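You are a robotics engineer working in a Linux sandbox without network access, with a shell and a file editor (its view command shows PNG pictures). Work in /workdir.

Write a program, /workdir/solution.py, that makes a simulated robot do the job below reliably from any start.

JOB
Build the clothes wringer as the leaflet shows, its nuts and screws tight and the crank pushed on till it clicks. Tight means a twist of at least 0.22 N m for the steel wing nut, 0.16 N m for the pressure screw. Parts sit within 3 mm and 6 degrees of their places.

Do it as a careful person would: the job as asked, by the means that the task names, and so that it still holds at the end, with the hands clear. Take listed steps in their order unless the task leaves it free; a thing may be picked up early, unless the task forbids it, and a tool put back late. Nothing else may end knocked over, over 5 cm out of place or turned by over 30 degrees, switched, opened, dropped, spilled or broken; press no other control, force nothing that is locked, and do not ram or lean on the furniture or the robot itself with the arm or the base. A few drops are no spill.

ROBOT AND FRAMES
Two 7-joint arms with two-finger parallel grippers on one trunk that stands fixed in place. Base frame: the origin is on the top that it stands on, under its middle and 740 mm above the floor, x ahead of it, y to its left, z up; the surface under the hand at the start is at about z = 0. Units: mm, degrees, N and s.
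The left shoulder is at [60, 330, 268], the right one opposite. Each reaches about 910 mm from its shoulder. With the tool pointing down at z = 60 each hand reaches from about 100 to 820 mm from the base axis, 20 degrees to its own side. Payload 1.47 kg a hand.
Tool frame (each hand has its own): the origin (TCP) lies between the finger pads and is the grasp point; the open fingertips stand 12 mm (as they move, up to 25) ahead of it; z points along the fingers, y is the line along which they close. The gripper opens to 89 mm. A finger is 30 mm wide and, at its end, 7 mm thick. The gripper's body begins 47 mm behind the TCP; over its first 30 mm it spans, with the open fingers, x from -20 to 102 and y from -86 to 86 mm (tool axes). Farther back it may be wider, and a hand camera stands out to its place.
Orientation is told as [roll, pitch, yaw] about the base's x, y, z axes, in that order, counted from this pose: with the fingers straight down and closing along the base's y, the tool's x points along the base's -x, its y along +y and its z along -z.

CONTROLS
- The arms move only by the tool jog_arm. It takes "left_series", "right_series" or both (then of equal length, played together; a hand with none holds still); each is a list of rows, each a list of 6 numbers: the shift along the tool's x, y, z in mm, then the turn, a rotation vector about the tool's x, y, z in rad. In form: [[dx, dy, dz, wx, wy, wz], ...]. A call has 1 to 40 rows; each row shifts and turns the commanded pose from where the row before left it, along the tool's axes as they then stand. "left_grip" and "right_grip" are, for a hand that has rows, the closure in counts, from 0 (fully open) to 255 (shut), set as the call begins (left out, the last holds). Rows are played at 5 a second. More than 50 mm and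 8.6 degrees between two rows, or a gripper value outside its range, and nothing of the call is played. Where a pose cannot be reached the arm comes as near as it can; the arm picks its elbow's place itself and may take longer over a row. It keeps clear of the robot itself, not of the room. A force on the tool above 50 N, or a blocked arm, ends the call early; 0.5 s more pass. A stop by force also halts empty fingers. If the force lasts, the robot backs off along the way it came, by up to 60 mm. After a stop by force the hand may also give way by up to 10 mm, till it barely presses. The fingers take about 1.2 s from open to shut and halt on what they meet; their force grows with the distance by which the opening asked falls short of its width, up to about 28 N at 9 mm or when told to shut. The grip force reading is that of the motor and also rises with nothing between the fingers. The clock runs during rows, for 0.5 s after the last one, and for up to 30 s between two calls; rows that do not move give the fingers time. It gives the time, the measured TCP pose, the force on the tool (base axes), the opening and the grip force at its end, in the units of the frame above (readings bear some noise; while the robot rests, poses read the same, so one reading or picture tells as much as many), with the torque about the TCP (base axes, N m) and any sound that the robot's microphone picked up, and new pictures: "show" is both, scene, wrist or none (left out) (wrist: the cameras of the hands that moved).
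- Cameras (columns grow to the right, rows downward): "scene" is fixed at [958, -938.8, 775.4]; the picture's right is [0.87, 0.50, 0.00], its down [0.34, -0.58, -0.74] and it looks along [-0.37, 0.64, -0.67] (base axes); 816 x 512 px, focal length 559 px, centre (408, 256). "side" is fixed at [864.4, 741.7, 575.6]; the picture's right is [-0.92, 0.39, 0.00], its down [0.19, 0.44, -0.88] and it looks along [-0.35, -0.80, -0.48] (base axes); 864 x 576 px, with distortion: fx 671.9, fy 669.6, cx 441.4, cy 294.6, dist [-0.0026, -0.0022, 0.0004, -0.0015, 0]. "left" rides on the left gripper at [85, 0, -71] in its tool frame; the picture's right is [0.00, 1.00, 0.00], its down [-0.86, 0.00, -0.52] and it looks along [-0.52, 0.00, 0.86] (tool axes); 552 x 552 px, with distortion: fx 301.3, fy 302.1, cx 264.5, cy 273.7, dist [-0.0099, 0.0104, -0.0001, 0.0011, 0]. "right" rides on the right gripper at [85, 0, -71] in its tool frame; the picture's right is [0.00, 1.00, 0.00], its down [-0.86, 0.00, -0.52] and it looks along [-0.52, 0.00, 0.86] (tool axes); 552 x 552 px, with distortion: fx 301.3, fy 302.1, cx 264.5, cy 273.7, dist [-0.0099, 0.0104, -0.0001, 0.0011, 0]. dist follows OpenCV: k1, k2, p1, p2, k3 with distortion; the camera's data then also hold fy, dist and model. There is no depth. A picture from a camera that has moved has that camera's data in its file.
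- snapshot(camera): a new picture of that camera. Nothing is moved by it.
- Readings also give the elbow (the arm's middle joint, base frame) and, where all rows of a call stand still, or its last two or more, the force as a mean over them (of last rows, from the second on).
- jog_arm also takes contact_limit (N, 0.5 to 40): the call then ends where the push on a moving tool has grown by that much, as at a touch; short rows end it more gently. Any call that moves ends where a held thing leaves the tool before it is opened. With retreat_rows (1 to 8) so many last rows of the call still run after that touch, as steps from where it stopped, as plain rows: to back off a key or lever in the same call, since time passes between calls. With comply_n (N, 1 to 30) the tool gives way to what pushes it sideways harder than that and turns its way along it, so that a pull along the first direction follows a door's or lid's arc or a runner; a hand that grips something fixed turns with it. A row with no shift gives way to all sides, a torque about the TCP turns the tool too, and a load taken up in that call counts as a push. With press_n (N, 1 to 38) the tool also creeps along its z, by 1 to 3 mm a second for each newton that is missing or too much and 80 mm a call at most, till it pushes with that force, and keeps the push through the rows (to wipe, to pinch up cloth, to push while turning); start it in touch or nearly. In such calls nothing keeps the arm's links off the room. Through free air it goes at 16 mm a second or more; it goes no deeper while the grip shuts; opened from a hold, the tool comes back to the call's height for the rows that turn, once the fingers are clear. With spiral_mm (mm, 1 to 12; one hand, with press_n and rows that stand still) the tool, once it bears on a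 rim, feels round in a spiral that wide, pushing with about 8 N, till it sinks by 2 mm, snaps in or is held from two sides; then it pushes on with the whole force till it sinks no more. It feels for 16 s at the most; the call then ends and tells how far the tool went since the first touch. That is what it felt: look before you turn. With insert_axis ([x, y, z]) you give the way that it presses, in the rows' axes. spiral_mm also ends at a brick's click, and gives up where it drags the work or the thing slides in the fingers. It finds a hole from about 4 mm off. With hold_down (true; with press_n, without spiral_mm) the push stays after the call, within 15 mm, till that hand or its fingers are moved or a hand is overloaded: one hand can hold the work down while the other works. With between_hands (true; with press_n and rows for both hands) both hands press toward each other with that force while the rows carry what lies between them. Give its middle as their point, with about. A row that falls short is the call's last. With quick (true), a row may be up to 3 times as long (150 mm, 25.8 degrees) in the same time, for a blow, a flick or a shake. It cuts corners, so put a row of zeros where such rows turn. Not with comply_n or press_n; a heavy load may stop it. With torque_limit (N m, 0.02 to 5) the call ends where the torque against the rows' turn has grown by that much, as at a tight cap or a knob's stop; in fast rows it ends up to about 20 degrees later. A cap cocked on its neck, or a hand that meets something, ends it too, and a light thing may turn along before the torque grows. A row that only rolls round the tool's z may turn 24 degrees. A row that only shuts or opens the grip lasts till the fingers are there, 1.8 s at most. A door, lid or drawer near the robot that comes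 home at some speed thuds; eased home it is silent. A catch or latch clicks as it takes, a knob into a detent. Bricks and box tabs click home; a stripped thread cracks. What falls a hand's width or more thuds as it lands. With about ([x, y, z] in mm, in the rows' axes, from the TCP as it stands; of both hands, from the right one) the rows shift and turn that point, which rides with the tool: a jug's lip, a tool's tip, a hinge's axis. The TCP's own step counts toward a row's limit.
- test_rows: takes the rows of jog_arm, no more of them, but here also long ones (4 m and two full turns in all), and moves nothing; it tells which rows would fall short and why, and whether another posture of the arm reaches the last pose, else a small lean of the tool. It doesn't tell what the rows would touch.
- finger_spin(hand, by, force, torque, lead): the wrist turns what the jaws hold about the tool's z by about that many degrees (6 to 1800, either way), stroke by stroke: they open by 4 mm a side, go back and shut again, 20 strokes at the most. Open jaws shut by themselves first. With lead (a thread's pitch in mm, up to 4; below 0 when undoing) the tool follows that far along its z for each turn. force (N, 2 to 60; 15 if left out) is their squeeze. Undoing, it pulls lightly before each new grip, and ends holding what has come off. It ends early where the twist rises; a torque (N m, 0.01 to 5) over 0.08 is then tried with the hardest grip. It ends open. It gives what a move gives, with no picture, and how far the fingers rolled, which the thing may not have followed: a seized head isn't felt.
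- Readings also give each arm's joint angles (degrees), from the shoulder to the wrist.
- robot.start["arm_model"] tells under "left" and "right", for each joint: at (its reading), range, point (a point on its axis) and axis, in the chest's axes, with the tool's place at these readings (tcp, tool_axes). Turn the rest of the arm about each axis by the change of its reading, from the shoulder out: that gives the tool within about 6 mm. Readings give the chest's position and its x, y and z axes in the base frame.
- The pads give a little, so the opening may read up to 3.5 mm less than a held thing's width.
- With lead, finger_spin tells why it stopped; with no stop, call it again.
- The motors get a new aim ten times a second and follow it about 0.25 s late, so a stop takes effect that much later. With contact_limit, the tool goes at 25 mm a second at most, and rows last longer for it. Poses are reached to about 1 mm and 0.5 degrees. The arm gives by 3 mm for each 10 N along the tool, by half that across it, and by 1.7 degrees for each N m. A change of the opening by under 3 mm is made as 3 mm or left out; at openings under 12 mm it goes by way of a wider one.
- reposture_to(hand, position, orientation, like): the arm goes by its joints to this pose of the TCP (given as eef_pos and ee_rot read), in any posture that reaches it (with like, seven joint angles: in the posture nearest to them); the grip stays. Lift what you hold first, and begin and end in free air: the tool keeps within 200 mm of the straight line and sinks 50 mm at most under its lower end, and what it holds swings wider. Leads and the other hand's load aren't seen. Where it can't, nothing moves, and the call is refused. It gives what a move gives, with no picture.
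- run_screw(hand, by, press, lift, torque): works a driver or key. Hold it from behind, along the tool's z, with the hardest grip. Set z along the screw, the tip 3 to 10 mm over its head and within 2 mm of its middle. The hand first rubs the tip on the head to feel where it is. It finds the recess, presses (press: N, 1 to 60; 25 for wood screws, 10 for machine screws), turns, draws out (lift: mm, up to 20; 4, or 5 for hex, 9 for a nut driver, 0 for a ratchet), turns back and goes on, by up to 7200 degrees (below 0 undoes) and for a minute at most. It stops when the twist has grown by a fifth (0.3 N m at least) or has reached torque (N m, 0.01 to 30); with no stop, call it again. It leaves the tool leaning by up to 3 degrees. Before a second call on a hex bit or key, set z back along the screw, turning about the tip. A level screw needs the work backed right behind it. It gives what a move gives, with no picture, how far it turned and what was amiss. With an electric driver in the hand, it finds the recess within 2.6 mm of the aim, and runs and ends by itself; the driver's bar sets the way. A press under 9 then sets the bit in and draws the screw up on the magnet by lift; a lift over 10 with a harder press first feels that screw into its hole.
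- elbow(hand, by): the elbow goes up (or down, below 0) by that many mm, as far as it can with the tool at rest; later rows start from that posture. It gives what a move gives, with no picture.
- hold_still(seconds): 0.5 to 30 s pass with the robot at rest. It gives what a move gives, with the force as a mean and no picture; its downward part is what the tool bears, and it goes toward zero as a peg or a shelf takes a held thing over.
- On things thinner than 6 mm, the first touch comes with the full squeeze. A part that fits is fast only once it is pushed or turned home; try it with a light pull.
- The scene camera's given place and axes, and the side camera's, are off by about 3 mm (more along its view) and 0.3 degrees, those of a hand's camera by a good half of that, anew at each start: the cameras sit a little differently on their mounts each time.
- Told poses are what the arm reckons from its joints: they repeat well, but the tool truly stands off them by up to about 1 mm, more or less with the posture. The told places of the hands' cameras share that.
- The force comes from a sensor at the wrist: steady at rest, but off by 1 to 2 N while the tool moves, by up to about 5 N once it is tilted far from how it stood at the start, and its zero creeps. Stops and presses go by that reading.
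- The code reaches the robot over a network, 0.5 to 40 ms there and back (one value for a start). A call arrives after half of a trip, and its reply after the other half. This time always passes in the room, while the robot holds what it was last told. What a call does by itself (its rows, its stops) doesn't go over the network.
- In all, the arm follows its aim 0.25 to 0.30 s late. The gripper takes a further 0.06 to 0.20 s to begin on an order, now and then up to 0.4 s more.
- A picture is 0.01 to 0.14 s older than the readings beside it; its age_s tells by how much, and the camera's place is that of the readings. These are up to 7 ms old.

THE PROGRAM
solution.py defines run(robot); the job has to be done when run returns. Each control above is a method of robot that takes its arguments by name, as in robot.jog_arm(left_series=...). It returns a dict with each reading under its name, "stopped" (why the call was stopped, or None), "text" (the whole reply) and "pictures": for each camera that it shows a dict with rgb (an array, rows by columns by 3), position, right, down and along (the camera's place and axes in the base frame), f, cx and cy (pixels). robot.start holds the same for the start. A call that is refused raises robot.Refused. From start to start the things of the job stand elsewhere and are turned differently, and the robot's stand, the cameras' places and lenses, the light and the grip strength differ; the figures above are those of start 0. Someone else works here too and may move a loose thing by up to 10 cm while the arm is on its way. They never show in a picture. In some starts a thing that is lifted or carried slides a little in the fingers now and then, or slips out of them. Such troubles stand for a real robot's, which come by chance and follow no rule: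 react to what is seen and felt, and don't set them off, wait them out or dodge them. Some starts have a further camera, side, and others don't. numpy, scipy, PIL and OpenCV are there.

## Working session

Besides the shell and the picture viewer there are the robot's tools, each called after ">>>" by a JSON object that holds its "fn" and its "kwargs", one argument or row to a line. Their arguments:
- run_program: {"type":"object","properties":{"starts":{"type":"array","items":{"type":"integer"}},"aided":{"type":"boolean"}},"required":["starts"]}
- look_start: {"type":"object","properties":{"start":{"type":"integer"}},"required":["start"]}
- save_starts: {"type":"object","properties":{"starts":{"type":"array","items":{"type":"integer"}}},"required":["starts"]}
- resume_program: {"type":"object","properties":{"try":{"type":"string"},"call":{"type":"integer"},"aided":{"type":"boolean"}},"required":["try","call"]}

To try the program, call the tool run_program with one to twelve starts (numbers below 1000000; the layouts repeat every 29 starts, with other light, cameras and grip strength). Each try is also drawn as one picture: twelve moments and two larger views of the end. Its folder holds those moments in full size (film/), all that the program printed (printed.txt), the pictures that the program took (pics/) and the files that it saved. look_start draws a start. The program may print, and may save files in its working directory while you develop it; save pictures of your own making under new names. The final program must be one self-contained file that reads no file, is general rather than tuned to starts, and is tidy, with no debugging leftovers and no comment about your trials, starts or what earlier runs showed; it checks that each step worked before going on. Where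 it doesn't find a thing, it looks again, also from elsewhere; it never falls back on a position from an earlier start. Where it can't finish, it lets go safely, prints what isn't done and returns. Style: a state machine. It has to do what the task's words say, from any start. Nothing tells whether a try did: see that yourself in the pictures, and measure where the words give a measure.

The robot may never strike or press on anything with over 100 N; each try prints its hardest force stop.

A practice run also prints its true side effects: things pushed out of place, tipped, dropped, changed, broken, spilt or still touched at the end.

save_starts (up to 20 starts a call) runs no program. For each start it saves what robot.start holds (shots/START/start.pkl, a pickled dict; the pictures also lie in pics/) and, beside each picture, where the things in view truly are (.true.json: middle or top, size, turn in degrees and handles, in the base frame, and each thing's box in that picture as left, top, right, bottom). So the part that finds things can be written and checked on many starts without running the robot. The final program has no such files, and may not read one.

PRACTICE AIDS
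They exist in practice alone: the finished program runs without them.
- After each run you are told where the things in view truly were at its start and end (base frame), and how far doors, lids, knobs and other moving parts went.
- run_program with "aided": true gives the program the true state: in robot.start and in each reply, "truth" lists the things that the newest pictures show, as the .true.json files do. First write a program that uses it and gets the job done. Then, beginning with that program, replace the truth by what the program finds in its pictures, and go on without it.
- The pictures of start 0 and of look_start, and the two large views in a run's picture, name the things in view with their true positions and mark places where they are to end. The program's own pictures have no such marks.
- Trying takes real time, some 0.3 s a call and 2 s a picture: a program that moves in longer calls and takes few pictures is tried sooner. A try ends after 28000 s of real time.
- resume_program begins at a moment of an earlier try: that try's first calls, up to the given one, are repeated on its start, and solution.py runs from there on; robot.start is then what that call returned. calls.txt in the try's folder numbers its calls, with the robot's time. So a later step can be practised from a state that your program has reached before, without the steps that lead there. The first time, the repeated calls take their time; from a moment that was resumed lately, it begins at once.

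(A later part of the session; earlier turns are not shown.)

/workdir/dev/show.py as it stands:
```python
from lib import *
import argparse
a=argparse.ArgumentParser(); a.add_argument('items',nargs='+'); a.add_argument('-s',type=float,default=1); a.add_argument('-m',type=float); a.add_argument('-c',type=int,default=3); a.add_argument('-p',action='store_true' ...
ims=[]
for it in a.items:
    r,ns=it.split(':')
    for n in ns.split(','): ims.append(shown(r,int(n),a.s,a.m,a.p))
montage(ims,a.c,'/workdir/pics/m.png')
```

```bash
cd /workdir/dev; cat p10_geom.py p20_shape.py p50_arm.py
```

```text
import functools
import itertools
import re
from dataclasses import dataclass

import cv2
import numpy as np
from scipy import fft
from scipy.spatial.transform import Rotation

X, Y, Z = np.eye(3)
DOWN = np.diag([-1.0, 1.0, -1.0])


# ---------------------------------------------------------------- poses

def rot(axis, degrees):
    return Rotation.from_rotvec(np.radians(degrees) * np.asarray(axis, float)).as_matrix()


def pose(position=(0, 0, 0), rotation=None):
    result = np.eye(4)
    result[:3, 3] = position
    if rotation is not None:
        result[:3, :3] = rotation
    return result


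def flat(x, y, z, yaw):
    return pose((x, y, z), rot(Z, yaw))


def inverse(t):
    return pose(-t[:3, :3].T @ t[:3, 3], t[:3, :3].T)


def apply(t, points):
    return np.asarray(points, float) @ t[:3, :3].T + t[:3, 3]


def shifted(t, offset):
    return pose(t[:3, 3] + offset, t[:3, :3])


def twist(step):
    """The pose for a small shift (mm) and turn (rad)."""
    return pose(step[:3], Rotation.from_rotvec(step[3:]).as_matrix())


def untwist(t):
    return np.r_[t[:3, 3], Rotation.from_matrix(t[:3, :3]).as_rotvec()]


def yaw_of(t):
    return float(np.degrees(np.arctan2(t[1, 0], t[0, 0])))


def tilt_of(t):
    return float(np.degrees(np.arccos(np.clip(t[2, 2], -1, 1))))


def wrap(degrees, period=360.0):
    return (degrees + period / 2) % period - period / 2


def gap(a, b):
    """Distance (mm) and angle (degrees) between two poses."""
    step = untwist(inverse(a) @ b)
    return float(np.linalg.norm(step[:3])), float(np.degrees(np.linalg.norm(step[3:])))


def unit(v):
    v = np.asarray(v, float)
    return v / np.maximum(np.linalg.norm(v, axis=-1, keepdims=True), 1e-9)
# ---------------------------------------------------------------- solid models

class Prism:
    """A convex outline, drawn in the two axes that follow `axis`, pulled out along it."""

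    def __init__(self, outline, axis, low, high, paint=None):
        outline = np.asarray(outline, float)
        side = np.roll(outline, -1, 0) - outline
        if np.sum(outline[:, 0] * side[:, 1] - outline[:, 1] * side[:, 0]) < 0:
            outline = outline[::-1]
            side = np.roll(outline, -1, 0) - outline
        self.along, self.across = np.eye(3)[axis], np.eye(3)[[(axis + 1) % 3, (axis + 2) % 3]]
        self.low, self.high, self.paint = min(low, high), max(low, high), paint
        self.ring = outline @ self.across
        self.walls = unit(np.c_[side[:, 1], -side[:, 0]]) @ self.across
        self.normals = np.vstack([self.walls, -self.along, self.along])
        self.offsets = np.r_[np.sum(self.walls * self.ring, 1), -self.low, self.high]
        self.corners = np.vstack([self.ring + self.along * self.low, self.ring + self.along * self.high])

    def edges(self, spacing):
        """Rows of a point, the piece of edge that it stands for and the normals of the faces that meet there."""
        count = len(self.ring)
        for i in range(count):
            j = (i + 1) % count
            yield self.line(i, i + count, self.walls[i - 1], self.walls[i], spacing)
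            yield self.line(i, j, self.walls[i], -self.along, spacing)
            yield self.line(i + count, j + count, self.walls[i], self.along, spacing)

    def line(self, i, j, first, second, spacing):
        a, b = self.corners[i], self.corners[j]
        length = np.linalg.norm(b - a)
        count = max(1, int(round(length / min(spacing, max(length / 5, 1.5)))))
        points = a + np.outer((np.arange(count) + 0.5) / count, b - a)
        return np.hstack([points, np.tile(np.r_[(b - a) / count, first, second], (count, 1))])

    def outline(self, eye, spacing):
        return np.zeros((0, 12))

    def inner(self):
        """Points well inside, more of them in a larger solid."""
        middle, size = self.corners.mean(0), np.sort(np.ptp(self.corners, axis=0))
        count = int(np.clip(size[1] * size[2] / 120, 2, 40))
        mix = np.random.default_rng(0).dirichlet(np.full(len(self.corners), 1.5 / len(self.corners)), count)
        return middle + 0.7 * (mix @ self.corners - middle)


class Cylinder(Prism):
    def __init__(self, centre, radius, axis, low, high, paint=None, rims=(True, True)):
        angles = np.arange(16) * np.pi / 8
        super().__init__(np.asarray(centre) + radius * np.c_[np.cos(angles), np.sin(angles)], axis, low, high, paint)
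        self.centre, self.radius, self.rims = np.asarray(centre, float) @ self.across, radius, rims

    def edges(self, spacing):
        for height, sign, shown in zip((self.low, self.high), (-1, 1), self.rims):
            if shown:
                yield circle(self.centre + self.along * height, self.radius, self.along * sign, self.across)

    def outline(self, eye, spacing):
        """The two lines along which the round wall turns away from the eye."""
        toward = eye - self.centre - self.along * (eye @ self.along)
        sine = min(self.radius / max(np.linalg.norm(toward), 1e-6), 0.999)
        toward = unit(toward)
        length = self.high - self.low
        count = max(2, int(round(length / min(spacing, max(length / 5, 1.5)))))
        heights = self.low + (np.arange(count) + 0.5) / count * length
        rows = []
        for sign in (-1, 1):
            out = toward * sine + sign * np.cross(self.along, toward) * np.sqrt(1 - sine ** 2)
            points = self.centre + out * self.radius + np.outer(heights, self.along)
            rows.append(np.hstack([points, np.tile(np.r_[self.along * length / count, out, toward], (count, 1))]))
        return np.vstack(rows)


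def circle(centre, radius, normal, across, hole=False):
    count = int(np.clip(radius * 3, 12, 24))
    angles = (np.arange(count) + 0.5) * 2 * np.pi / count
    out = np.c_[np.cos(angles), np.sin(angles)] @ across
    face = np.tile(normal, (count, 1))
    pieces = np.cross(face, out) * 2 * np.pi * radius / count
    return np.hstack([centre + radius * out, pieces, face if hole else out, face])


def box(xs, ys, zs, paint=None):
    return Prism([(xs[0], ys[0]), (xs[1], ys[0]), (xs[1], ys[1]), (xs[0], ys[1])], 2, zs[0], zs[1], paint)


def hole(x, y, z, radius, facing=1):
    return circle(np.array([x, y, z], float), radius, Z * facing, np.eye(3)[:2], hole=True)


def ring_of(paint, radius, z):
    return [(paint, rot(Z, angle) @ (radius, 0, z)) for angle in range(30, 360, 60)]


class Shape:
    """A union of convex solids, with points along its true edges, which may be rounded, and spots of paint."""

    def __init__(self, solids, marks=(), spacing=8.0, rounding=0.0, spots=()):
        self.solids, self.spacing, self.rounding = solids, spacing, rounding
        self.normals = np.vstack([s.normals for s in self.solids])
        self.offsets = np.concatenate([s.offsets for s in self.solids])
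        self.starts = np.cumsum([0] + [len(s.offsets) for s in self.solids[:-1]])
        self.corners = np.vstack([s.corners for s in self.solids])
        self.low, self.high = self.corners.min(0), self.corners.max(0)
        rows = np.vstack([edge for s in solids for edge in s.edges(spacing)])
        self.skin = np.vstack([self.corners, rows[:, :3]] + [s.outline(eye, spacing)[:, :3] for s in solids
                                                            for eye in 1e4 * np.eye(3)])
        filled = sum(self.contains(rows[:, :3] + 0.4 * (a * rows[:, 6:9] + b * rows[:, 9:]), 0.0).astype(int)
                     for a, b in ((1, 1), (1, -1), (-1, 1)))
        concave = filled == 2
        rows[concave, 6:] = np.tile(rows[concave, 6:9], 2)
        self.rows = np.vstack([rows[filled % 2 == 0], *marks])
        painted = [(s.paint, point) for s in solids if s.paint for point in s.inner()] + list(spots)
        self.paints = np.array([paint for paint, _ in painted])
        self.inner = np.array([point for _, point in painted]).reshape(-1, 3)

    def depth(self, points):
        """How far each point lies outside the shape, by the nearest face plane; negative inside."""
        return np.maximum.reduceat(points @ self.normals.T - self.offsets, self.starts, axis=1).min(1)

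    def contains(self, points, margin):
        return self.depth(points) < margin

    def blocks(self, eye, points, margin=-0.25):
        """Whether the shape, grown by the margin, stands between the eye and each point."""
        rate = (points - eye) @ self.normals.T
        room = self.offsets + margin - self.normals @ eye
        cross = room / np.where(np.abs(rate) < 1e-9, 1e-9, rate)
        enter = np.maximum.reduceat(np.where(rate <= -1e-9, cross, 0.0), self.starts, axis=1)
        leave = np.minimum.reduceat(np.where(rate > -1e-9, cross, 1.0), self.starts, axis=1)
        return (enter < np.minimum(leave, 1.0)).any(1)

    def seen(self, eye):
        """Points and tangents of the edges that face an eye given in the shape's own axes."""
        rows = np.vstack([self.rows] + [s.outline(eye, self.spacing) for s in self.solids])
        points, tangents, first, second = np.split(rows, 4, axis=1)
        sight, middle = unit(eye - points), first + second
        facing = np.c_[np.sum(sight * first, 1), np.sum(sight * second, 1)]
        grazed = unit(np.cross(tangents, sight))
        grazed *= np.sign(np.sum(grazed * middle, 1, keepdims=True))
        inset = np.where(facing.min(1, keepdims=True) > 0.2, unit(middle), grazed)
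        inset -= middle / (1 + np.sum(first * second, 1, keepdims=True))
        inset[(np.arange(len(rows)) >= len(self.rows)) | np.all(first == second, 1)] = 0
        shown = facing.max(1) > 0.08
        shown[shown] = ~self.blocks(eye, points[shown])
        return (points + self.rounding * inset)[shown], tangents[shown]
# ---------------------------------------------------------------- the arms

class Setback(Exception):
    """A step did not work out as it should."""


def upright(position, yaw, pitch=0.0):
    """A tool pose with the fingers down, pitched so that the camera looks more steeply."""
    return pose(position, rot(Z, yaw) @ rot(Y, pitch) @ DOWN)


def lean_and_yaw(tool):
    """Splits a tool's orientation into its lean from straight down (rotation vector) and its yaw."""
    axis = np.cross(-Z, tool[:3, 2])
    lean = unit(axis) * np.arctan2(np.linalg.norm(axis), -tool[2, 2])
    return lean, yaw_of(Rotation.from_rotvec(-lean).as_matrix() @ tool[:3, :3] @ DOWN)


def paced(poses, pace, turn):
    """Takes poses from a finely drawn path at most `pace` mm and `turn` degrees apart, easing in and out."""
    steps = np.array([untwist(inverse(a) @ b) for a, b in zip(poses, poses[1:])])
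    effort = np.maximum(np.linalg.norm(steps[:, :3], axis=1) / pace,
                        np.degrees(np.linalg.norm(steps[:, 3:], axis=1)) / turn)
    marks = np.r_[0, np.cumsum(effort + 1e-9)]
    ramp = max(1.0, pace / 10)
    for count in itertools.count(1):
        speeds = np.minimum(1, np.minimum(np.arange(1, count + 1), np.arange(count, 0, -1)) / ramp)
        if speeds.sum() >= marks[-1] - 1e-6:
            break
    places = np.interp(np.cumsum(speeds) / speeds.sum() * marks[-1], marks, np.arange(len(marks)))
    indices = np.minimum(places.astype(int), len(steps) - 1)
    return [poses[i] @ twist(steps[i] * (place - i)) for i, place in zip(indices, places)]


def nearest(path, tool):
    """The pose on a path that lies nearest to the given one."""
    fine = [a @ twist(untwist(inverse(a) @ b) * share)
            for a, b in zip(path, path[1:]) for share in np.linspace(0, 1, 17)]
    return min(fine, key=lambda near: np.hypot(*gap(near, tool)))


class Chain:
    """An arm's joints, to tell beforehand whether and how it reaches a pose with its elbow up."""

    def __init__(self, model, chest):
        self.at, self.limits = np.array(model['at']), np.array(model['range'])
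        self.axes, self.points = unit(model['axis']) @ chest[:3, :3].T, apply(chest, model['point'])
        self.tool = chest @ pose(model['tcp'], np.array(model['tool_axes']).T)
        self.shoulder = self.points[0]

    def forward(self, angles):
        """The tool's pose, and each joint's axis and point."""
        turns = Rotation.from_rotvec(self.axes * np.radians(angles - self.at)[:, None]).as_matrix()
        moved, axes, points = np.eye(4), [], []
        for turn, axis, point in zip(turns, self.axes, self.points):
            axes.append(moved[:3, :3] @ axis)
            points.append(apply(moved, point))
            moved = moved @ pose(point - turn @ point, turn)
        return moved @ self.tool, np.array(axes), np.array(points)

    def bearing(self, tool):
        """The direction of the wrist from the shoulder."""
        wrist = apply(tool, (0, 0, -247)) - self.shoulder
        return float(np.degrees(np.arctan2(wrist[1], wrist[0])))

    def winding(self, tool):
        """How far the wrist is turned from its stop, from 0 to 360."""
        return (lean_and_yaw(tool)[1] - self.bearing(tool)) % 360

    def wound_yaw(self, tool):
        """The tool's yaw, counted so that going evenly between two values never crosses the wrist's stop."""
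        return self.bearing(tool) + self.winding(tool)

    def stretch(self, tool):
        """How much of its length the arm needs."""
        wrist = apply(tool, (0, 0, -247)) - self.shoulder
        return float(np.hypot(np.hypot(*wrist[:2]) + 76 * tool[2, 2], wrist[2]) / 649)

    def solve(self, tool):
        """The joint angles for a pose, or None if it is out of reach or near a joint's stop."""
        if self.stretch(tool) > 0.965 or not 15 < self.winding(tool) < 345:
            return None
        angles = np.array([0.0, 15, 0, 85, 0, 70, 0])
        now, axes, _ = self.forward(angles)
        angles[0] = axes[0, 2] * (self.bearing(tool) - self.bearing(now))
        angles[6] = axes[6, 2] * (self.winding(tool) - self.winding(now))
        free = [0, 1, 3, 4, 5, 6]
        for _ in range(25):
            now, axes, points = self.forward(angles)
            miss = np.r_[(tool - now)[:3, 3] / 300, Rotation.from_matrix(tool[:3, :3] @ now[:3, :3].T).as_rotvec()]
            if np.linalg.norm(miss) < 3e-3:
                within = np.all((angles > self.limits[:, 0] + 12) & (angles < self.limits[:, 1] - 12))
                return angles if within and angles[5] > 12 and abs(angles[4]) < 100 else None
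            rates = np.c_[np.cross(axes, now[:3, 3] - points) / 300, axes][free].T
            step = np.degrees(np.linalg.solve(rates.T @ rates + 1e-4 * np.eye(6), rates.T @ miss))
            angles[free] += step * min(1.0, 25 / np.abs(step).max())
        return None


class Arm:
    """One arm with its gripper and camera.

    aim: the pose that it was last told.
    mount: how its camera is off from its given place.
    shift: what makes its readings agree with those of the other arm.
    load: the shape that it holds, and that shape's pose in the tool's axes.
    """

    def __init__(self, robot, side, readings):
        self.robot, self.side, self.readings = robot, side, readings
        chest = pose(readings['chest position'], np.array(readings['chest axes']).T)
        self.chain = Chain(readings['arm_model'][side], chest)
        self.mount, self.shift, self.load = np.eye(4), np.eye(4), None
        self.aim, self.told_opening = self.pose, self.opening

    def read(self, name):
        return np.array(self.readings[f'{self.side}_{name}'], float)

    @property
    def pose(self):
        turn = Rotation.from_euler('xyz', self.read('ee_rot'), degrees=True).as_matrix()
        return self.shift @ pose(self.read('eef_pos'), turn @ DOWN)

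    @property
    def opening(self):
        return float(self.read('grip_width'))

    @property
    def wrench(self):
        """Force and torque on the tool, in the base's axes."""
        averaged = f'{self.side}_mean force' in self.readings
        return np.r_[self.read('mean force' if averaged else 'ft_force'), self.read('wrist_torque')]

    def holds(self, width):
        return max(width - 4, width / 2) < self.opening < width + 2.5

    def rebase(self, shift):
        self.shift, self.aim = shift @ self.shift, shift @ self.aim

    def call(self, control, **arguments):
        reply = getattr(self.robot, control)(**arguments)
        for key in [key for key in self.readings if key.endswith('mean force')]:
            del self.readings[key]
        self.readings.update(reply)
        return reply

    def play(self, poses, opening=None, rest=0, **options):
        """Goes through the poses and stays for `rest` rows; tells why it was stopped, if it was."""
        poses = list(poses) + [poses[-1] if len(poses) else self.aim] * rest
        if opening is not None:
            options[f'{self.side}_grip'], self.told_opening = closure(opening), opening
        for first in range(0, len(poses), 40):
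            path = [self.aim] + poses[first:first + 40]
            rows = [np.round(untwist(inverse(a) @ b), 6).tolist() for a, b in zip(path, path[1:])]
            stopped = self.call('jog_arm', **{f'{self.side}_series': rows}, **options)['stopped']
            if stopped and "on the row's line" not in stopped:
                self.aim = self.pose
            else:
                self.aim = nearest(path, self.pose) if stopped else path[-1]
            if stopped:
                return stopped
        return None

    def way_to(self, goal, pace=30.0, turn=7.0, start=None):
        start = self.aim if start is None else start
        way = untwist(inverse(start) @ goal)
        return paced([start @ twist(way * share) for share in np.linspace(0, 1, 9)], pace, turn)

    def line(self, goal, pace=30.0, turn=7.0, **options):
        return self.play(self.way_to(goal, pace, turn), **options)

    def move(self, goal, pace=30.0, **options):
        """Goes straight through free air."""
        stopped = self.line(goal, pace, **options)
        if stopped:
            raise Setback(f'the {self.side} arm was stopped: {stopped}')

    def grip(self, opening):
        """Opens or shuts the fingers on the spot and waits for them."""
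        self.play([], opening, rest=2)

    def travel(self, goal, ceiling, opening=None):
        """Goes to a pose over everything in the way; ceiling(points) is the height that the points must keep."""
        start, body = self.aim, hand_shape(int(min(89, max(self.told_opening, self.opening, opening or 0)))).skin[::3]
        if self.load:
            body = np.vstack([body, apply(self.load[1], self.load[0].skin)])
        ends = [np.r_[end[:3, 3], lean_and_yaw(end)[0], self.chain.wound_yaw(end)] for end in (start, goal)]
        ways = np.linspace(*ends, 40)
        path = [pose(way[:3], Rotation.from_rotvec(way[3:6]).as_matrix() @ rot(Z, way[6]) @ DOWN) for way in ways]
        needs = np.array([way[2] + np.max(ceiling(spots) - spots[:, 2])
                          for way, spots in zip(ways, (apply(tool, body) for tool in path))])
        stride = max(np.linalg.norm(ways[1, :2] - ways[0, :2]), 2 * abs(ways[1, 6] - ways[0, 6]), 0.5)
        apart = np.maximum(np.abs(np.arange(40)[:, None] - np.arange(40)) - 1, 0) * stride
        heights = np.maximum(ways[:, 2], np.max(needs - 1.5 * apart, 1))
        path = [start] + [shifted(tool, Z * (height - tool[2, 3])) for tool, height in zip(path, heights)] + [goal]
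        stopped = self.play(paced(path, 36.0 if self.load else 48.0, 8.2), opening, rest=1)
        if not stopped and np.any(np.greater(gap(self.pose, goal), (2.5, 0.7))):
            self.play([], rest=2)
            self.aim = self.pose
            stopped = self.line(goal, rest=2)
        if stopped or np.any(np.greater(gap(self.pose, goal), (5, 2))):
            self.aim = self.pose
            raise Setback(f'the {self.side} arm did not arrive: {stopped or "it fell short"}')
        self.raise_elbow()

    def raise_elbow(self):
        """Keeps the elbow from drifting aside, where it would meet the wall or the leaflet."""
        angles = self.chain.solve(self.aim)
        sag = 0 if angles is None else self.chain.forward(angles)[2][3, 2] - self.read('elbow')[2]
        if sag > 15:
            self.call('elbow', hand=self.side, by=float(sag))

    def unwind(self, goal):
        """Goes by its joints to a pose in free air, with the elbow up and the wrist unwound."""
        told = inverse(self.shift) @ goal
        orientation = Rotation.from_matrix(told[:3, :3] @ DOWN).as_euler('xyz', degrees=True)
        stopped = self.call('reposture_to', hand=self.side, position=told[:3, 3].tolist(),
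                            orientation=orientation.tolist(), like=self.chain.solve(goal).tolist())['stopped']
        self.aim = self.pose if stopped else goal

    def look(self):
        picture = self.robot.snapshot(camera=self.side)['pictures'][self.side]
        return View(picture, self.opening, self.mount, self.shift)
```

```bash
cd /workdir/dev; cat lg.sh; cat x2.py; cat x4.py; cat tail.py; ./lg.sh 018_start6 115 200 x | cut -c1-230
```

```text
#!/bin/bash
# lg.sh RUN FROM TO [all]
awk -v a=$2 -v b=$3 '/^\[[0-9]+ t=/{n=substr($1,2)+0} n>=a && n<=b' /workdir/runs/$1/log.txt | grep -vE "CONTACT${4:+|^    fit}" | sed -E 's/ r=[0-9]+//; s/  +/ /g; s/want \[[^]]*\]//; s/np.float64//; s/array//g; s/\[ /[/g; s/ \]/]/g' | cut -c1-170
import os
START = int(os.getcwd().split('start')[-1].split('_')[0]) if 'start' in os.getcwd() else 0
CR = 'bearing roller board crank'
SUB = {26: CR, 6: 'bearing roller crank', 4: CR, 8: 'bearing roller saddle spring', 10: 'beam nut', 15: 'beam screw', 2: 'beam nut',
       22: 'board', 14: 'board', 5: 'board', 23: 'board', 0: 'board', 9: 'board', 3: 'board', 1: 'board'}
T_MAX = 700
def EXTRA(job):
    job.todo = [s for s in STEPS if s.kind.split()[-1] in SUB.get(START, 'board').split()]
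_choose = Job.choose
def _ch(s):
    if s.todo and s.todo[0].kind == 'board' and not any(t.kind == 'bar' and t.seat is not None for t in s.bench.things):
        have = [t.kind for t in s.bench.things if t.seat is not None]
        s.bench.things += [Thing(t.kind, s.bench.frame @ t.goals[0], t.goals[0]) for t in STEPS if t.kind in ('crank roller', 'bar', 'beam') and t.kind not in have]
    return _choose(s)
Job.choose = _ch
T_MAX = 2000


# ======== dev hooks
import pickle, os, glob, time, traceback
np.set_printoptions(precision=2, suppress=True, linewidth=170)
DEV = dict(calls=0, shots=[], n=0, last=None)
class _Robot:
    def __init__(s, r): s._r = r; s.start = r.start; s.Refused = r.Refused
    def __getattr__(s, k):
        f = getattr(s._r, k)
        def g(**a):
            DEV['calls'] += 1
            rep = f(**a)
            if k != 'snapshot':
                extra = [l for l in rep['text'].split('\n') if not l.startswith(('t:', 'left_', 'right_', 'chest', 'left joints', 'right joints')) and l.strip()]
                if any('leant' in e for e in extra): print('   joints', rep['left_joint angles'], rep['right_joint angles'])
                if k == 'elbow': print('   elbow', a, '->', rep[a['hand'] + '_elbow'])
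                if extra or (rep['stopped'] and 'asked' not in rep['stopped']): print('   #%d' % DEV['calls'], k, (rep['stopped'] or '').replace("the force on the tool changed by as much as was asked; the commanded pose now lies on the row's line, as far along as the tool got", 'CONTACT'), [e[:200] for e in extra if rep['stopped'] is None or rep['stopped'] not in e])
                DEV['t'] = rep['t']; DEV['rep'] = rep
                if rep['t'] > globals().get('T_MAX', 1e9): raise SystemError('dev time cap')
            if rep.get('truth'): DEV['truth'] = rep['truth']; DEV['truth_no'] = DEV['calls']
            return rep
        return g
_look = Arm.look
def _lk(s):
    pic = s.robot.snapshot(camera=s.side)['pictures'][s.side]
    v = View(pic, s.opening, s.mount, s.shift); v.no = DEV['calls']; v.side = s.side; v.file = os.path.abspath('v%04d.pkl' % v.no)
    pickle.dump(dict(pic=pic, opening=s.opening, mount=s.mount, shift=s.shift, side=s.side, state=DEV.get('state'), truth=DEV.get('truth') if DEV.get('truth_no') == v.no else None), open('v%04d.pkl' % v.no, 'wb'))
    return v
Arm.look = _lk
def _name(shape): return next((k for k, v in SHAPES.items() if v is shape), '?')
_refine = refine
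def refine(views, shape, where, prior, doubt, others=(), *a, **k):
    out = _refine(views, shape, where, prior, doubt, others, *a, **k)
    if not DEV.get('quiet'):
        v = views[-1]
        DEV.setdefault('fits', []).append(dict(no=v.no, kind=_name(shape), where=out, prior=prior, doubt=doubt, others=[(_name(a), b) for a, b in others], state=DEV.get('state')))
        print('    fit v%d %s d' % (v.no, _name(shape)), untwist(inverse(prior) @ out) * [1, 1, 1, 57.3, 57.3, 57.3], 'like %.2f' % (likeness(v, shape, out, others) or -1))
    return out
def _quiet(f):
    def g(*a, **k):
        q = DEV.get('quiet'); DEV['quiet'] = True
        try: return f(*a, **k)
        finally: DEV['quiet'] = q
    return g
_ti = Bench.take_in
def _take_in(s, sightings):
    before = list(s.things); _ti(s, sightings)
    print('    took in', [(t.kind, round(l, 2), t.pose[:3, 3].round().tolist()) for l, t in sightings if t in s.things and t not in before], 'missing', s.missing())
Bench.take_in = _take_in
_insp = Job.inspect
def _inspect(s, seat):
    w, l = _insp(s, seat); print('    INSPECT', s.step.name, 'like %.2f' % l, untwist(inverse(seat) @ w) * [1, 1, 1, 57.3, 57.3, 57.3]); return w, l
Job.inspect = _inspect
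_vs = Vice.shift
def _vshift(s, shifts):
    _vs(s, shifts); print('    vice', np.round(shifts, 1).tolist(), s.forces.round(1).tolist(), [apply(a.pose, (-15.5, 0, fingertip(a.opening))).round(1).tolist() for a in s.arms])
Vice.shift = _vshift
Bench.sightings = _quiet(Bench.sightings); Bench.review = _quiet(Bench.review)
_travel = Arm.travel
def _tr(s, goal, *a, **k):
    _travel(s, goal, *a, **k); DEV.setdefault('elbow', []).append((DEV['calls'], s.side, s.read('elbow'))); DEV.setdefault('lag', []).append((DEV['calls'], s.side, untwist(inverse(goal) @ s.pose) * [1, 1, 1, 57.3, 57.3, 57.3], bool(s.load)))
Arm.travel = _tr
_play = Way.play
def _wp(s, poses, opening=None, rest=2, **limit):
    out = _play(s, poses, opening, rest, **limit)
    print('     %s t%.0f h %.1f/%.1f' % ('STOP' if out else '    ', DEV.get('t', 0), s.height, s.told), 'off', s.offset.round(1), 'want', s.wanted.round(1), 'F', s.force.round(1), 'T', s.torque, ('spin %.0f w %.1f' % (s.spin, s.arm.opening)) if s.spin else '')
    return out
Way.play = _wp
_NM = {'drip pan': 'pan', 'brass bearing': 'bearing', 'saddle block': 'saddle', 'coil spring': 'spring', 'pressure bar': 'bar', 'top beam': 'beam', 'steel wing nut': 'nut', 'pressure screw': 'screw', 'feed board': 'board', 'wringer frame': 'frame'}
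def _truth(job):
    if DEV.get('truth') and job.thing:
        c = [t for t in DEV['truth'] if _NM.get(t['name'], t['name']) == job.thing.kind]
        if c:
            t = min(c, key=lambda t: np.linalg.norm(np.array(t['centre']) - job.thing.pose[:3, 3]))
            f = [t for t in DEV['truth'] if t['name'] == 'wringer frame']
            print('    TRUTH', job.thing.kind, 'in frame', apply(inverse(job.bench.frame), t['centre']).round(1), 'yaw', t.get('yaw'), 'tilt', t.get('tilt'), 'minus mine', (t['centre'] - job.thing.pose[:3, 3]).round(1), 'frame err', f and (f[0]['centre'] - job.bench.frame[:3, 3])[:2].round(1), round(yaw_of(job.bench.frame), 1))
def _dump(job):
    def enc(v):
        if isinstance(v, (Plan, Way)): return (type(v).__name__, v.arm.side, {k: x for k, x in vars(v).items() if k != 'arm'})
        return v
    d = dict(job={k: enc(v) for k, v in vars(job).items() if k not in ('robot', 'arms', 'left', 'right', 'todo')}, todo=[s.name for s in job.todo],
             arms={a.side: dict(aim=a.aim, mount=a.mount, shift=a.shift, load=a.load and (_name(a.load[0]), a.load[1]), told_opening=a.told_opening) for a in job.arms},
             readings={k: v for k, v in job.left.readings.items() if k not in ('pictures', 'truth')}, calls=DEV['calls'])
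    return d
class _U(pickle.Unpickler):
    def find_class(s, m, n): return globals()[n] if n in ('Bench', 'Thing', 'Grip', 'Plan', 'Step') else super().find_class(m, n)
def _plain(o):
    if isinstance(o, View): return {'__view': getattr(o, 'file', None)}
    if type(o).__name__ in ('Bench', 'Thing', 'Grip', 'Step', 'Hunt'):
        if id(o) not in _plain.m: _plain.m[id(o)] = {'__cls': type(o).__name__}; _plain.m[id(o)].update({k: _plain(v) for k, v in vars(o).items()})
        return _plain.m[id(o)]
    if isinstance(o, dict): return {k: _plain(v) for k, v in o.items()}
    if isinstance(o, (list, tuple)): return type(o)(_plain(v) for v in o)
    return o
def _view(f):
    d = pickle.load(open(f, 'rb')); v = View(d['pic'], d['opening'], d['mount'], d['shift']); v.file = f; v.no = int(f[-8:-4]); return v
def _unplain(o):
    if isinstance(o, dict) and '__view' in o: return _view(os.path.join(os.path.dirname(RESUME), os.path.basename(o['__view'])) if not os.path.exists(o['__view']) else o['__view'])
    if isinstance(o, dict) and '__cls' in o:
        if id(o) not in _unplain.m:
            x = object.__new__(globals()[o['__cls']]); _unplain.m[id(o)] = x
            vars(x).update({k: _unplain(v) for k, v in o.items() if k != '__cls'})
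        return _unplain.m[id(o)]
    if isinstance(o, dict): return {k: _unplain(v) for k, v in o.items()}
    if isinstance(o, (list, tuple)): return type(o)(_unplain(v) for v in o)
    return o
def _wrap(name):
    f = getattr(Job, name)
    def g(s):
        DEV['state'] = (name, s.todo[0].name if s.todo else None)
        _plain.m = {}
        pickle.dump(dict(_plain(_dump(s)), state=name), open('s%04d.pkl' % DEV['calls'], 'wb'))
        pickle.dump(DEV.get('fits', []), open('fits.pkl', 'wb'))
        print('[%d t=%.0f r=%.0f] %s: %s' % (DEV['calls'], DEV.get('t', 0), time.time() - DEV['t0'], name, DEV['state'][1]),
              (s.plan.arm.side, s.plan.grip.pose[:3, 3], round(s.plan.grip.cost, 1), s.plan.opening, s.plan.release, s.step.lasting, round(tilt_of(s.plan.goal))) if name == 'approach' else (s.arm.opening, s.arm.wrench) if name == 'carry' else '')
        if STOP and (name, DEV['state'][1]) == STOP: return None
        out = f(s)
        if name in ('check', 'approach'): _truth(s)
        return out
    g.__name__ = name
    setattr(Job, name, g)
for _n in STATES: _wrap(_n) if hasattr(Job, _n) else None
def run(robot):
    import contextlib
    with open('log.txt', 'w', buffering=1) as log, contextlib.redirect_stdout(log): _run(robot)
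    print(open('log.txt').read().strip().split('\n')[-1])
def _run(robot):
    DEV['t0'] = time.time()
    r = _Robot(robot); first = None
    if RESUME:
        _unplain.m = {}; raw = pickle.load(open(RESUME, 'rb')); d = _unplain(raw)
        r.start = {**d['readings'], **robot.start}; DEV['calls'] = d['calls']
    job = Job(r)
    if RESUME:
        for k, v in d['job'].items():
            if isinstance(v, tuple) and v and isinstance(v[0], str) and v[0] in ('Plan', 'Way'):
                o = object.__new__(globals()[v[0]]); vars(o).update(v[2], arm=getattr(job, v[1])); v = o
            setattr(job, k, v)
        job.todo = [s for s in STEPS if s.name in d['todo']]
        if job.step and job.step.lasting and job.todo and job.step.name == job.todo[0].name: job.step = job.todo[0]
        if job.way: job.way.step = job.step
        for a in job.arms:
            vars(a).update(d['arms'][a.side]); a.load = a.load and (SHAPES[a.load[0]], a.load[1])
        Job.wake = lambda s: getattr(s, FIRST or d['state'])
    try:
        if 'EXTRA' in globals(): EXTRA(job)
        job.run()
    except Exception:
        traceback.print_exc(file=__import__('sys').stdout)
    pickle.dump(DEV.get('fits', []), open('fits.pkl', 'wb'))
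    pickle.dump(DEV.get('lag', []), open('lag.pkl', 'wb')); pickle.dump(DEV.get('elbow', []), open('elbow.pkl', 'wb'))
    print('END', DEV.get('state'), 'calls', DEV['calls'], 't', DEV.get('t'), 'real', round(time.time() - DEV['t0']))
[116 t=235] check: crank roller 
 INSPECT crank roller like 0.95 [-0.07 -0.15 0.69 -0. -0.12 0.05]
 TRUTH crank roller in frame [11.9 -1. 110.] yaw 171.0 tilt 90 minus mine [2.8 11.6 -0.] frame err [0. -1.4] 81.3
[118 t=237] choose: crank 
[118 t=237] approach: crank ('right', ([0. , 18.72, 22.1]), 1.1, 24.0, 0.0, True, 74)
[122 t=243] take: crank 
[125 t=249] carry: crank (10.6, ([0.6 , -0.4 , -1.6 , 0.06, 0.07, 0.03]))
 t259 h 14.2/15.0 off [0.4 0.1 0.]  F [-0.1 -0.2 -0.2] T [0.01 -0.01 0.04] 
 t260 h 12.6/13.8 off [0.4 -0.6 0.]  F [0.1 -0.1 -0.] T [0. 0.01 -0.] 
 t261 h 11.4/12.6 off [-0.1 -0.1 0.]  F [0.2 -0.4 0.3] T [-0.04 0.04 0.06] 
[132 t=261] insert: crank 
 STOP t262 h 9.9/9.7 off [-0.8 0.6 0.]  F [-0.1 -0.4 0.5] T [-0.01 -0.03 -0.02] 
 t264 h 9.9/8.8 off [-0.8 0.4 0.]  F [-0.1 -0.1 2.3] T [-0.05 -0.07 0.01] 
 t265 h 9.7/7.7 off [-0.3 0.4 0.]  F [-0.5 0.1 3.5] T [-0.06 -0.09 -0.] 
[135 t=265] try_beside: crank 
 t266 h 14.1/14.2 off [0. -0.1 0.]  F [0.1 -0.1 -0.1] T [0.02 -0.03 0.] 
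 t267 h 14.4/14.1 off [-0.6 -0.2 0.]  F [-0.1 -0.1 -0.2] T [0.02 -0.03 -0.02] 
 t268 h 13.8/12.9 off [-1.5 -0.6 0.]  F [-0. -0.1 -0.2] T [0.03 -0.02 0.] 
 t270 h 12.2/11.7 off [-0.7 -0.5 0.]  F [-0.2 0.1 0.1] T [-0.02 0.02 -0.02] 
[139 t=270] insert: crank 
 STOP t271 h 9.7/9.6 off [-1.3 -0.4 0.]  F [-0.1 -0.2 -0.1] T [0.02 -0.02 -0.01] 
 t272 h 9.6/8.6 off [-1.8 -0.8 0.]  F [0.1 0.1 1.1] T [-0. -0.06 0.03] 
 t274 h 9.4/7.5 off [-1.7 -0.8 0.]  F [0. -0.1 3.] T [-0.02 -0.11 0.03] 
[142 t=274] try_beside: crank 
 t275 h 13.7/13.9 off [-0.8 -0.3 0.]  F [0.1 -0.1 -0.2] T [0.03 -0.03 0.02] 
 t276 h 14.0/13.8 off [0.6 -0.6 0.]  F [0.1 -0.1 0.] T [-0.01 0. 0.03] 
 t278 h 13.0/12.6 off [-0.3 -0.7 0.]  F [0.5 0. -0.1] T [0.01 -0. 0.04] 
 t279 h 11.2/11.4 off [0.3 -0.7 0.]  F [0.3 -0.3 -0.] T [-0. -0.01 0.07] 
[147 t=279] insert: crank 
 STOP t280 h 9.5/9.2 off [-0.5 -1. 0.]  F [-0. -0.6 0.5] T [0.01 -0.04 0.01] 
 t282 h 9.4/8.4 off [-0.6 -1. 0.]  F [0.2 0. 1.4] T [0.01 -0.11 0.03] 
 t283 h 9.3/7.3 off [-0.7 -1. 0.]  F [-0.1 -0.5 3.] T [0.01 -0.15 0.01] 
[150 t=283] try_beside: crank 
 t284 h 14.3/13.8 off [-0.7 -0.7 0.]  F [-0.1 -0.1 -0.2] T [0.02 -0.02 -0.01] 
 t285 h 13.3/13.7 off [0.7 -0.6 0.]  F [0.1 0.1 -0.5] T [0.04 -0.05 -0.01] 
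 t286 h 13.3/12.5 off [0.7 -0.6 0.]  F [0.1 0. -0.5] T [0.03 -0.04 -0.02] 
 t287 h 12.0/11.3 off [1.1 -0.3 0.]  F [0.1 0.2 -0.1] T [0. -0. -0.03] 
[154 t=287] insert: crank 
 t289 h 7.1/6.3 off [0.8 0.1 0.]  F [0.7 0.2 1.9] T [-0.02 -0.09 0.04] 
 t290 h 7.0/6.0 off [0.8 0.1 0.]  F [0.6 0.2 2.] T [-0.02 -0.1 0.03] 
 t292 h 6.9/4.9 off [0.8 0.2 0.]  F [1. 1.5 3.8] T [-0.01 -0.13 0.07] 
[157 t=292] try_beside: crank 
 t293 h 11.2/11.4 off [0.5 -0.5 0.]  F [0.2 -0. -0.] T [-0. 0. 0.02] 
 t294 h 11.7/11.3 off [0.2 1. 0.]  F [0.1 0.1 -0.2] T [0.02 -0.03 0.01] 
 t295 h 10.7/10.1 off [-0.3 1.4 0.]  F [-0.1 -0.2 -0.] T [0. 0.01 0.01] 
 t296 h 9.7/8.9 off [-0.8 2. 0.]  F [-0.1 0.1 -0.1] T [0. -0. -0.01] 
[161 t=296] insert: crank 
 t298 h 8.8/6.9 off [-0.7 1.3 0.]  F [-0.2 0.2 2.5] T [-0.01 -0.13 0.01] 
 t299 h 8.8/6.9 off [-0.7 1.3 0.]  F [-0.2 0.2 2.5] T [-0.01 -0.12 0.] 
 t300 h 8.8/6.6 off [-0.5 1.2 0.]  F [-1. 0.6 3.2] T [-0.02 -0.13 -0.01] 
[164 t=300] try_beside: crank 
 t302 h 13.4/13.3 off [0.6 1.6 0.]  F [0.1 -0. -0.1] T [0.01 -0. 0.02] 
 t303 h 13.6/13.2 off [-1.5 0.8 0.]  F [0.2 0. -0.2] T [0.02 -0.02 0.] 
 t304 h 12.0/12.0 off [-1.3 0.3 0.]  F [0. 0.2 -0.1] T [0.02 -0.02 -0.04] 
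 t305 h 11.1/10.8 off [-1.7 0.8 0.]  F [0. -0. -0.3] T [0.03 -0.03 0.01] 
[169 t=305] insert: crank 
 STOP t307 h 8.8/8.4 off [-2. 0.6 0.]  F [-0.6 -0. 0.7] T [-0.01 -0.02 -0.08] 
 t308 h 8.9/7.7 off [-2.6 0.8 0.]  F [-0.1 0.1 0.7] T [0.04 -0.13 0.03] 
 t309 h 8.7/6.6 off [-2.1 0.6 0.]  F [-0.5 0.8 3.8] T [-0.02 -0.13 -0.03] 
[172 t=309] try_beside: crank 
 t310 h 13.4/13.2 off [-1.8 0.9 0.]  F [-0. 0.2 -0.1] T [0.01 -0. -0.02] 
 t312 h 13.5/13.1 off [-1.3 1.8 0.]  F [0. 0.2 -0.2] T [0.03 -0.03 -0.02] 
 t313 h 12.8/11.9 off [-0.4 2. 0.]  F [0. -0. -0.3] T [0.01 -0.03 -0.01] 
 t314 h 11.1/10.7 off [-1.6 2. 0.]  F [-0.1 -0. -0.1] T [0.01 -0. -0.01] 
[176 t=314] insert: crank 
 STOP t316 h 8.6/8.1 off [-0.3 2.2 0.]  F [0.1 0.8 2.5] T [-0. -0.04 -0.05] 
 t317 h 8.7/7.5 off [-0.5 2.5 0.]  F [-0.1 -0.1 0.4] T [-0. -0.02 -0.03] 
 t318 h 8.3/6.4 off [-1.6 2.2 0.]  F [0.6 1.7 3.3] T [-0.04 -0.09 0.03] 
[179 t=318] try_beside: crank 
 t319 h 13.3/12.8 off [-1.4 1.5 0.]  F [-0.1 -0. -0.2] T [0.02 -0.03 -0.01] 
 t320 h 12.6/12.7 off [-0.3 1.7 0.]  F [-0.1 -0.1 -0.1] T [0. -0. -0.01] 
 t322 h 12.1/11.5 off [0.6 1.8 0.]  F [-0.3 -0.1 0.] T [0. -0. -0.02] 
 t323 h 10.2/10.3 off [-0.5 2. 0.]  F [-0.1 -0. -0.1] T [0.01 0.01 -0.02] 
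[183 t=323] insert: crank 
 t324 h 7.2/6.3 off [0.1 1.5 0.]  F [0.5 -0.2 0.6] T [-0. -0.06 0.03] 
 t326 h 7.0/4.3 off [0.1 1.8 0.]  F [1.2 -1.6 3.7] T [-0.1 -0.12 0.01] 
 t327 h 6.9/4.3 off [0.1 1.7 0.]  F [1.3 -1.6 3.7] T [-0.1 -0.12 0.01] 
 t328 h 6.9/4.3 off [0.1 1.7 0.]  F [1.3 -1.6 3.6] T [-0.09 -0.11 0.03] 
 t329 h 6.8/3.7 off [-0.1 1.5 0.]  F [1.3 -0.4 4.7] T [-0.08 -0.15 0.05] 
 t330 h 6.7/2.6 off [-0.1 1.5 0.]  F [1.2 -0.4 4.7] T [-0.1 -0.14 0.07] 
 t332 h 6.4/1.5 off [0.1 1.5 0.]  F [1. -1. 6.2] T [-0.14 -0.18 0.02] 
 t333 h 6.2/0.4 off [0.5 1.4 0.]  F [3.2 0.9 8.6] T [-0.16 -0.28 0.11] 
[191 t=333] try_beside: crank 
 t334 h 11.6/10.7 off [0.7 2.5 0.]  F [0.2 0.1 0.1] T [0. -0. 0.04] 
Setback: the crank does not go in
[192 t=334] recover: crank 
[195 t=338] carry: crank (11.0, ([-0.1 , -0.8 , -1.8 , 0.07, -0.07, 0.07]))
 t347 h 15.9/15.0 off [0.5 -0.5 0.]  F [0.2 0.3 -0.1] T [0. 0. 0.] 
 t348 h 14.7/13.8 off [0.2 0.7 0.]  F [0.2 0.2 0.2] T [-0.04 0.04 -0.01] 
 t350 h 13.6/12.6 off [-0.5 0.2 0.]  F [0.2 0.3 0.3] T [-0.05 0.06 0.] 
```

```bash
cd /workdir/dev; ./lg.sh 018_start6 195 300 | cut -c1-200 | head -120; python show.py 018_start6:126,128,196,198 -c 2
```

```text
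[195 t=338] carry: crank (11.0, ([-0.1 , -0.8 , -1.8 , 0.07, -0.07, 0.07]))
 fit v199 crank d [-0.17 0.23 -0.21 0.01 0.1 -0.02] like 0.52
 fit v199 crank d [-0.03 0.11 -1.25 1.43 0.72 0.17] like 0.53
 fit v199 frame d [-0.2 0.1 0.15 -0.02 0.02 0.02] like 0.40
 fit v201 crank d [-0.03 -0.11 0.06 0.12 -0.05 0.15] like 0.48
 fit v201 crank d [0.52 -0.68 4.09 -1.73 1.1 0.77] like 0.50
 fit v201 frame d [-0.05 0.23 0.16 -0.01 0.01 -0.04] like 0.34
 t347 h 15.9/15.0 off [0.5 -0.5 0.]  F [0.2 0.3 -0.1] T [0. 0. 0.] 
 t348 h 14.7/13.8 off [0.2 0.7 0.]  F [0.2 0.2 0.2] T [-0.04 0.04 -0.01] 
 t350 h 13.6/12.6 off [-0.5 0.2 0.]  F [0.2 0.3 0.3] T [-0.05 0.06 0.] 
[204 t=350] insert: crank 
 t352 h 7.8/6.6 off [0.2 -0.6 0.]  F [0.3 0.2 0.3] T [0. -0.01 0.03] 
 t353 h 7.0/4.6 off [-0.1 0.2 0.]  F [2.3 0.6 3.6] T [-0.05 -0.15 0.08] 
 t354 h 7.0/4.6 off [-0.1 0.2 0.]  F [2.4 0.8 3.8] T [-0.05 -0.14 0.09] 
 t355 h 6.8/4.6 off [-0. 0.3 0.]  F [1.1 0.2 2.8] T [-0.05 -0.08 0.01] 
 t356 h 6.7/3.7 off [0. 0.3 0.]  F [2.2 0.5 4.2] T [-0.07 -0.18 0.04] 
 t358 h 6.7/2.6 off [0. 0.3 0.]  F [1.2 0.9 5.] T [-0.08 -0.18 0.03] 
 t359 h 6.6/1.5 off [-0. 0.2 0.]  F [1.7 1.7 7.2] T [-0.07 -0.26 0.05] 
[211 t=359] try_beside: crank 
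 t360 h 12.1/11.1 off [0.8 -0.4 0.]  F [0.4 0.2 -0.4] T [0.02 -0.04 0.01] 
 t361 h 12.0/11.0 off [1. -0.1 0.]  F [0.4 0.2 -0.4] T [0.02 -0.04 0.05] 
 t362 h 11.0/9.8 off [2.1 0.1 0.]  F [0.1 0.1 -0.3] T [0.02 -0.04 0.02] 
 t364 h 9.6/8.6 off [0.9 0.1 0.]  F [-0.1 0.3 -0.3] T [0.01 -0.02 0.] 
[215 t=364] insert: crank 
 t365 h 8.3/6.6 off [1.3 0.4 0.]  F [0.1 0.4 -0.2] T [0.01 -0.03 -0.01] 
 t366 h 6.7/4.6 off [0.8 0.1 0.]  F [0.3 0.8 1.5] T [-0.01 -0.07 0.01] 
 t367 h 6.7/4.6 off [0.9 0.1 0.]  F [0.3 0.8 1.8] T [-0.02 -0.08 -0.] 
 t369 h 6.7/4.5 off [0.9 0.1 0.]  F [0.4 0.8 1.8] T [-0.02 -0.07 -0.] 
 t370 h 6.6/3.4 off [0.8 0.1 0.]  F [0.9 2.1 4.] T [-0.04 -0.1 0.05] 
 t371 h 6.6/2.3 off [0.9 0.1 0.]  F [0.7 1.4 5.7] T [-0.09 -0.13 0.03] 
 t372 h 6.2/1.2 off [1. 0.2 0.]  F [2.5 1.9 7.7] T [-0.11 -0.23 0.05] 
[222 t=372] try_beside: crank 
 t373 h 12.0/10.7 off [1.5 0.5 0.]  F [0. 0.2 -0.2] T [0.01 -0.03 -0.01] 
 fit v224 crank d [0.21 0.08 -0.16 0.02 0.13 -0.02] like 0.50
 fit v224 crank d [0.76 -0.61 3.81 -1.27 2.07 0.67] like 0.54
 t375 h 11.6/10.6 off [0.5 1.7 0.]  F [0.2 0.1 -0.1] T [-0. 0. 0.02] 
 t376 h 10.6/9.4 off [-0.2 1.2 0.]  F [0. 0.1 0.] T [-0.02 0.04 -0.] 
 t377 h 9.2/8.2 off [0.3 1.3 0.]  F [0. 0.2 0.1] T [-0.03 0.04 0.] 
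[227 t=377] insert: crank 
 t378 h 8.0/6.2 off [-0.8 2. 0.]  F [0.8 -0.2 1.8] T [-0.11 0.02 0.05] 
 t380 h 8.1/6.2 off [-0.8 2. 0.]  F [0.8 -0.6 2.3] T [-0.11 0.01 0.03] 
 t381 h 7.8/5.8 off [-0.8 1.8 0.]  F [1.5 0.7 4.] T [-0.11 -0.07 0.08] 
[230 t=381] try_beside: crank 
 t382 h 13.0/12.3 off [-0.1 1.2 0.]  F [0.2 0. -0.1] T [0.01 -0.01 0.03] 
 t383 h 13.2/12.2 off [1.4 0.8 0.]  F [0. 0.2 -0.1] T [-0.01 0. -0.01] 
 t384 h 11.5/11.0 off [0.4 1.4 0.]  F [0.2 0.3 -0.1] T [-0.01 0. -0.] 
 t385 h 10.9/9.8 off [1.4 1.4 0.]  F [0.2 0.2 -0.] T [0.01 0.01 0.02] 
[234 t=385] insert: crank 
 t387 h 7.4/6.8 off [0.3 1.7 0.]  F [0.1 0.4 -0.2] T [0. -0. -0.01] 
 t388 h 6.4/4.8 off [0.7 0.9 0.]  F [1.1 0.1 1.3] T [-0.02 -0.07 0.04] 
 STOP t390 h 5.9/4.8 off [1.1 1.5 0.]  F [0.8 0.1 0.1] T [-0. -0.02 -0.01] 
 t391 h 6.3/4.8 off [1.2 2. 0.]  F [0.3 -0.1 0.2] T [-0.01 -0.01 -0.] 
 t392 h 6.1/3.7 off [0.9 1.5 0.]  F [2.1 0.6 1.9] T [-0.04 -0.09 0.05] 
 t393 h 6.0/2.6 off [0.9 1.5 0.]  F [0.9 0.3 2.6] T [-0.07 -0.07 0.] 
 t394 h 5.7/1.5 off [1. 1.2 0.]  F [1.3 0.9 4.6] T [-0.07 -0.16 -0.02] 
 t395 h 5.6/0.4 off [1.1 1.2 0.]  F [3.4 1.8 7.3] T [-0.12 -0.26 0.06] 
[242 t=395] try_beside: crank 
 t397 h 11.3/10.1 off [1.3 1.2 0.]  F [0.2 0.4 -0.1] T [-0. -0.01 -0.01] 
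 t398 h 11.9/10.0 off [2.7 0.2 0.]  F [0.3 0.3 0.] T [-0.03 0.02 -0.02] 
 t399 h 10.2/8.8 off [1.6 0.2 0.]  F [0.3 0.6 -0.] T [-0.03 0.03 -0.01] 
 t400 h 8.5/7.6 off [1.9 0.4 0.]  F [0.1 0.5 0.2] T [-0.03 0.03 -0.03] 
[246 t=400] insert: crank 
 t401 h 8.3/6.6 off [2.7 -0.8 0.]  F [0.3 0.5 0.] T [-0.02 0.03 0.01] 
 t403 h 5.9/4.6 off [1.7 0.6 0.]  F [0.5 0.5 0.1] T [-0.03 0.03 -0.01] 
 STOP t404 h 5.8/4.6 off [1.9 0.5 0.]  F [0.6 0.1 -0.] T [-0.03 0.02 0.06] 
 t405 h 5.6/4.6 off [2.3 0.4 0.]  F [0.2 1.4 0.9] T [-0.02 0.04 0.06] 
 t406 h 4.8/3.6 off [2. 0.2 0.]  F [1.1 2.3 1.2] T [0.01 -0.02 0.09] 
 t407 h 3.3/2.5 off [2.6 0.3 0.]  F [0.2 0.9 0.2] T [0. -0. -0.01] 
 t409 h 0.9/0.0 off [2.2 0.2 0.]  F [0.3 0.6 -0.2] T [0.01 -0.01 0.01] 
[253 t=409] let_go: crank 
[255 t=412] check: crank 
 fit v257 crank d [4.07 0.29 0.02 0.53 0.61 2.08] like 0.18
 fit v257 crank d [4.69 0.13 0.09 0.88 0.7 2.88] like 0.20
 fit v259 crank d [-3.87 -0.33 0.14 14.82 1.03 0.48] like 0.22
 fit v259 crank d [3.56 0.59 0.38 16.61 -1.3 5.2] like 0.30
 fit v261 crank d [-2.94 0.05 -0.1 11.98 -0.29 3.11] like 0.26
 fit v261 crank d [-3.13 -0.03 -0.46 11.01 -1.83 3.11] like 0.25
 INSPECT crank like 0.43 [-2.94 0.05 -0.1 11.98 -0.29 3.11]
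Setback: the crank is not to be seen in its place
[261 t=422] recover: crank 
[263 t=425] search: crank 
 took in [] missing ['crank']
[265 t=429] choose: crank 
[265 t=429] search: crank 
 took in [] missing ['crank']
[267 t=434] choose: crank 
[267 t=434] search: crank 
 took in [] missing ['crank']
[269 t=438] choose: crank 
[269 t=438] search: crank 
 took in [] missing ['crank']
[274 t=447] choose: crank 
[274 t=447] search: crank 
 took in [] missing ['crank']
[277 t=456] choose: crank 
[277 t=456] search: crank 
 took in [] missing ['crank']
[281 t=462] choose: crank 
[281 t=462] search: crank 
 fit v283 spring d [0.33 -0.37 -0. -0. 0.01 0.] like 0.39
 took in [('spring', 0.62, [671.0, -211.0, 4.0])] missing ['crank']
[283 t=467] choose: crank 
[283 t=467] search: crank 
 took in [] missing ['crank']
[285 t=475] choose: crank 
[285 t=475] search: crank 
 took in [] missing ['crank']
[288 t=483] choose: crank 
[288 t=483] search: crank 
 took in [] missing ['crank']
[291 t=491] choose: crank 
[291 t=491] search: crank 
No crank is to be found that can be taken.
[291 t=491] finish: crank 
Not done: crank
END ('finish', 'crank') calls 292 t 494.4 real 2313Traceback (most recent call last):
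  File "/workdir/dev/show.py", line 7, in <module>
    for n in ns.split(','): ims.append(shown(r,int(n),a.s,a.m,a.p))
                                       ~~~~~^^^^^^^^^^^^^^^^^^^^^^
  File "/workdir/dev/lib.py", line 19, in shown
    v=view(run,no); im=cv2.resize(v.rgb.clip(0,255).astype(np.uint8),None,fx=scale,fy=scale,interpolation=cv2.INTER_CUBIC); al=[]
  File "/workdir/dev/lib.py", line 16, in view
    d=pickle.load(open(f'/workdir/runs/{run}/v{no:04d}.pkl','rb')); return View(d['pic'],d['opening'],d['mount'],d.get('shift',np.eye(4)))
                  ~~~~^^^^^^^^^^^^^^^^^^^^^^^^^^^^^^^^^^^^^^^^^^^
FileNotFoundError: [Errno 2] No such file or directory: '/workdir/runs/018_start6/v0126.pkl'
```

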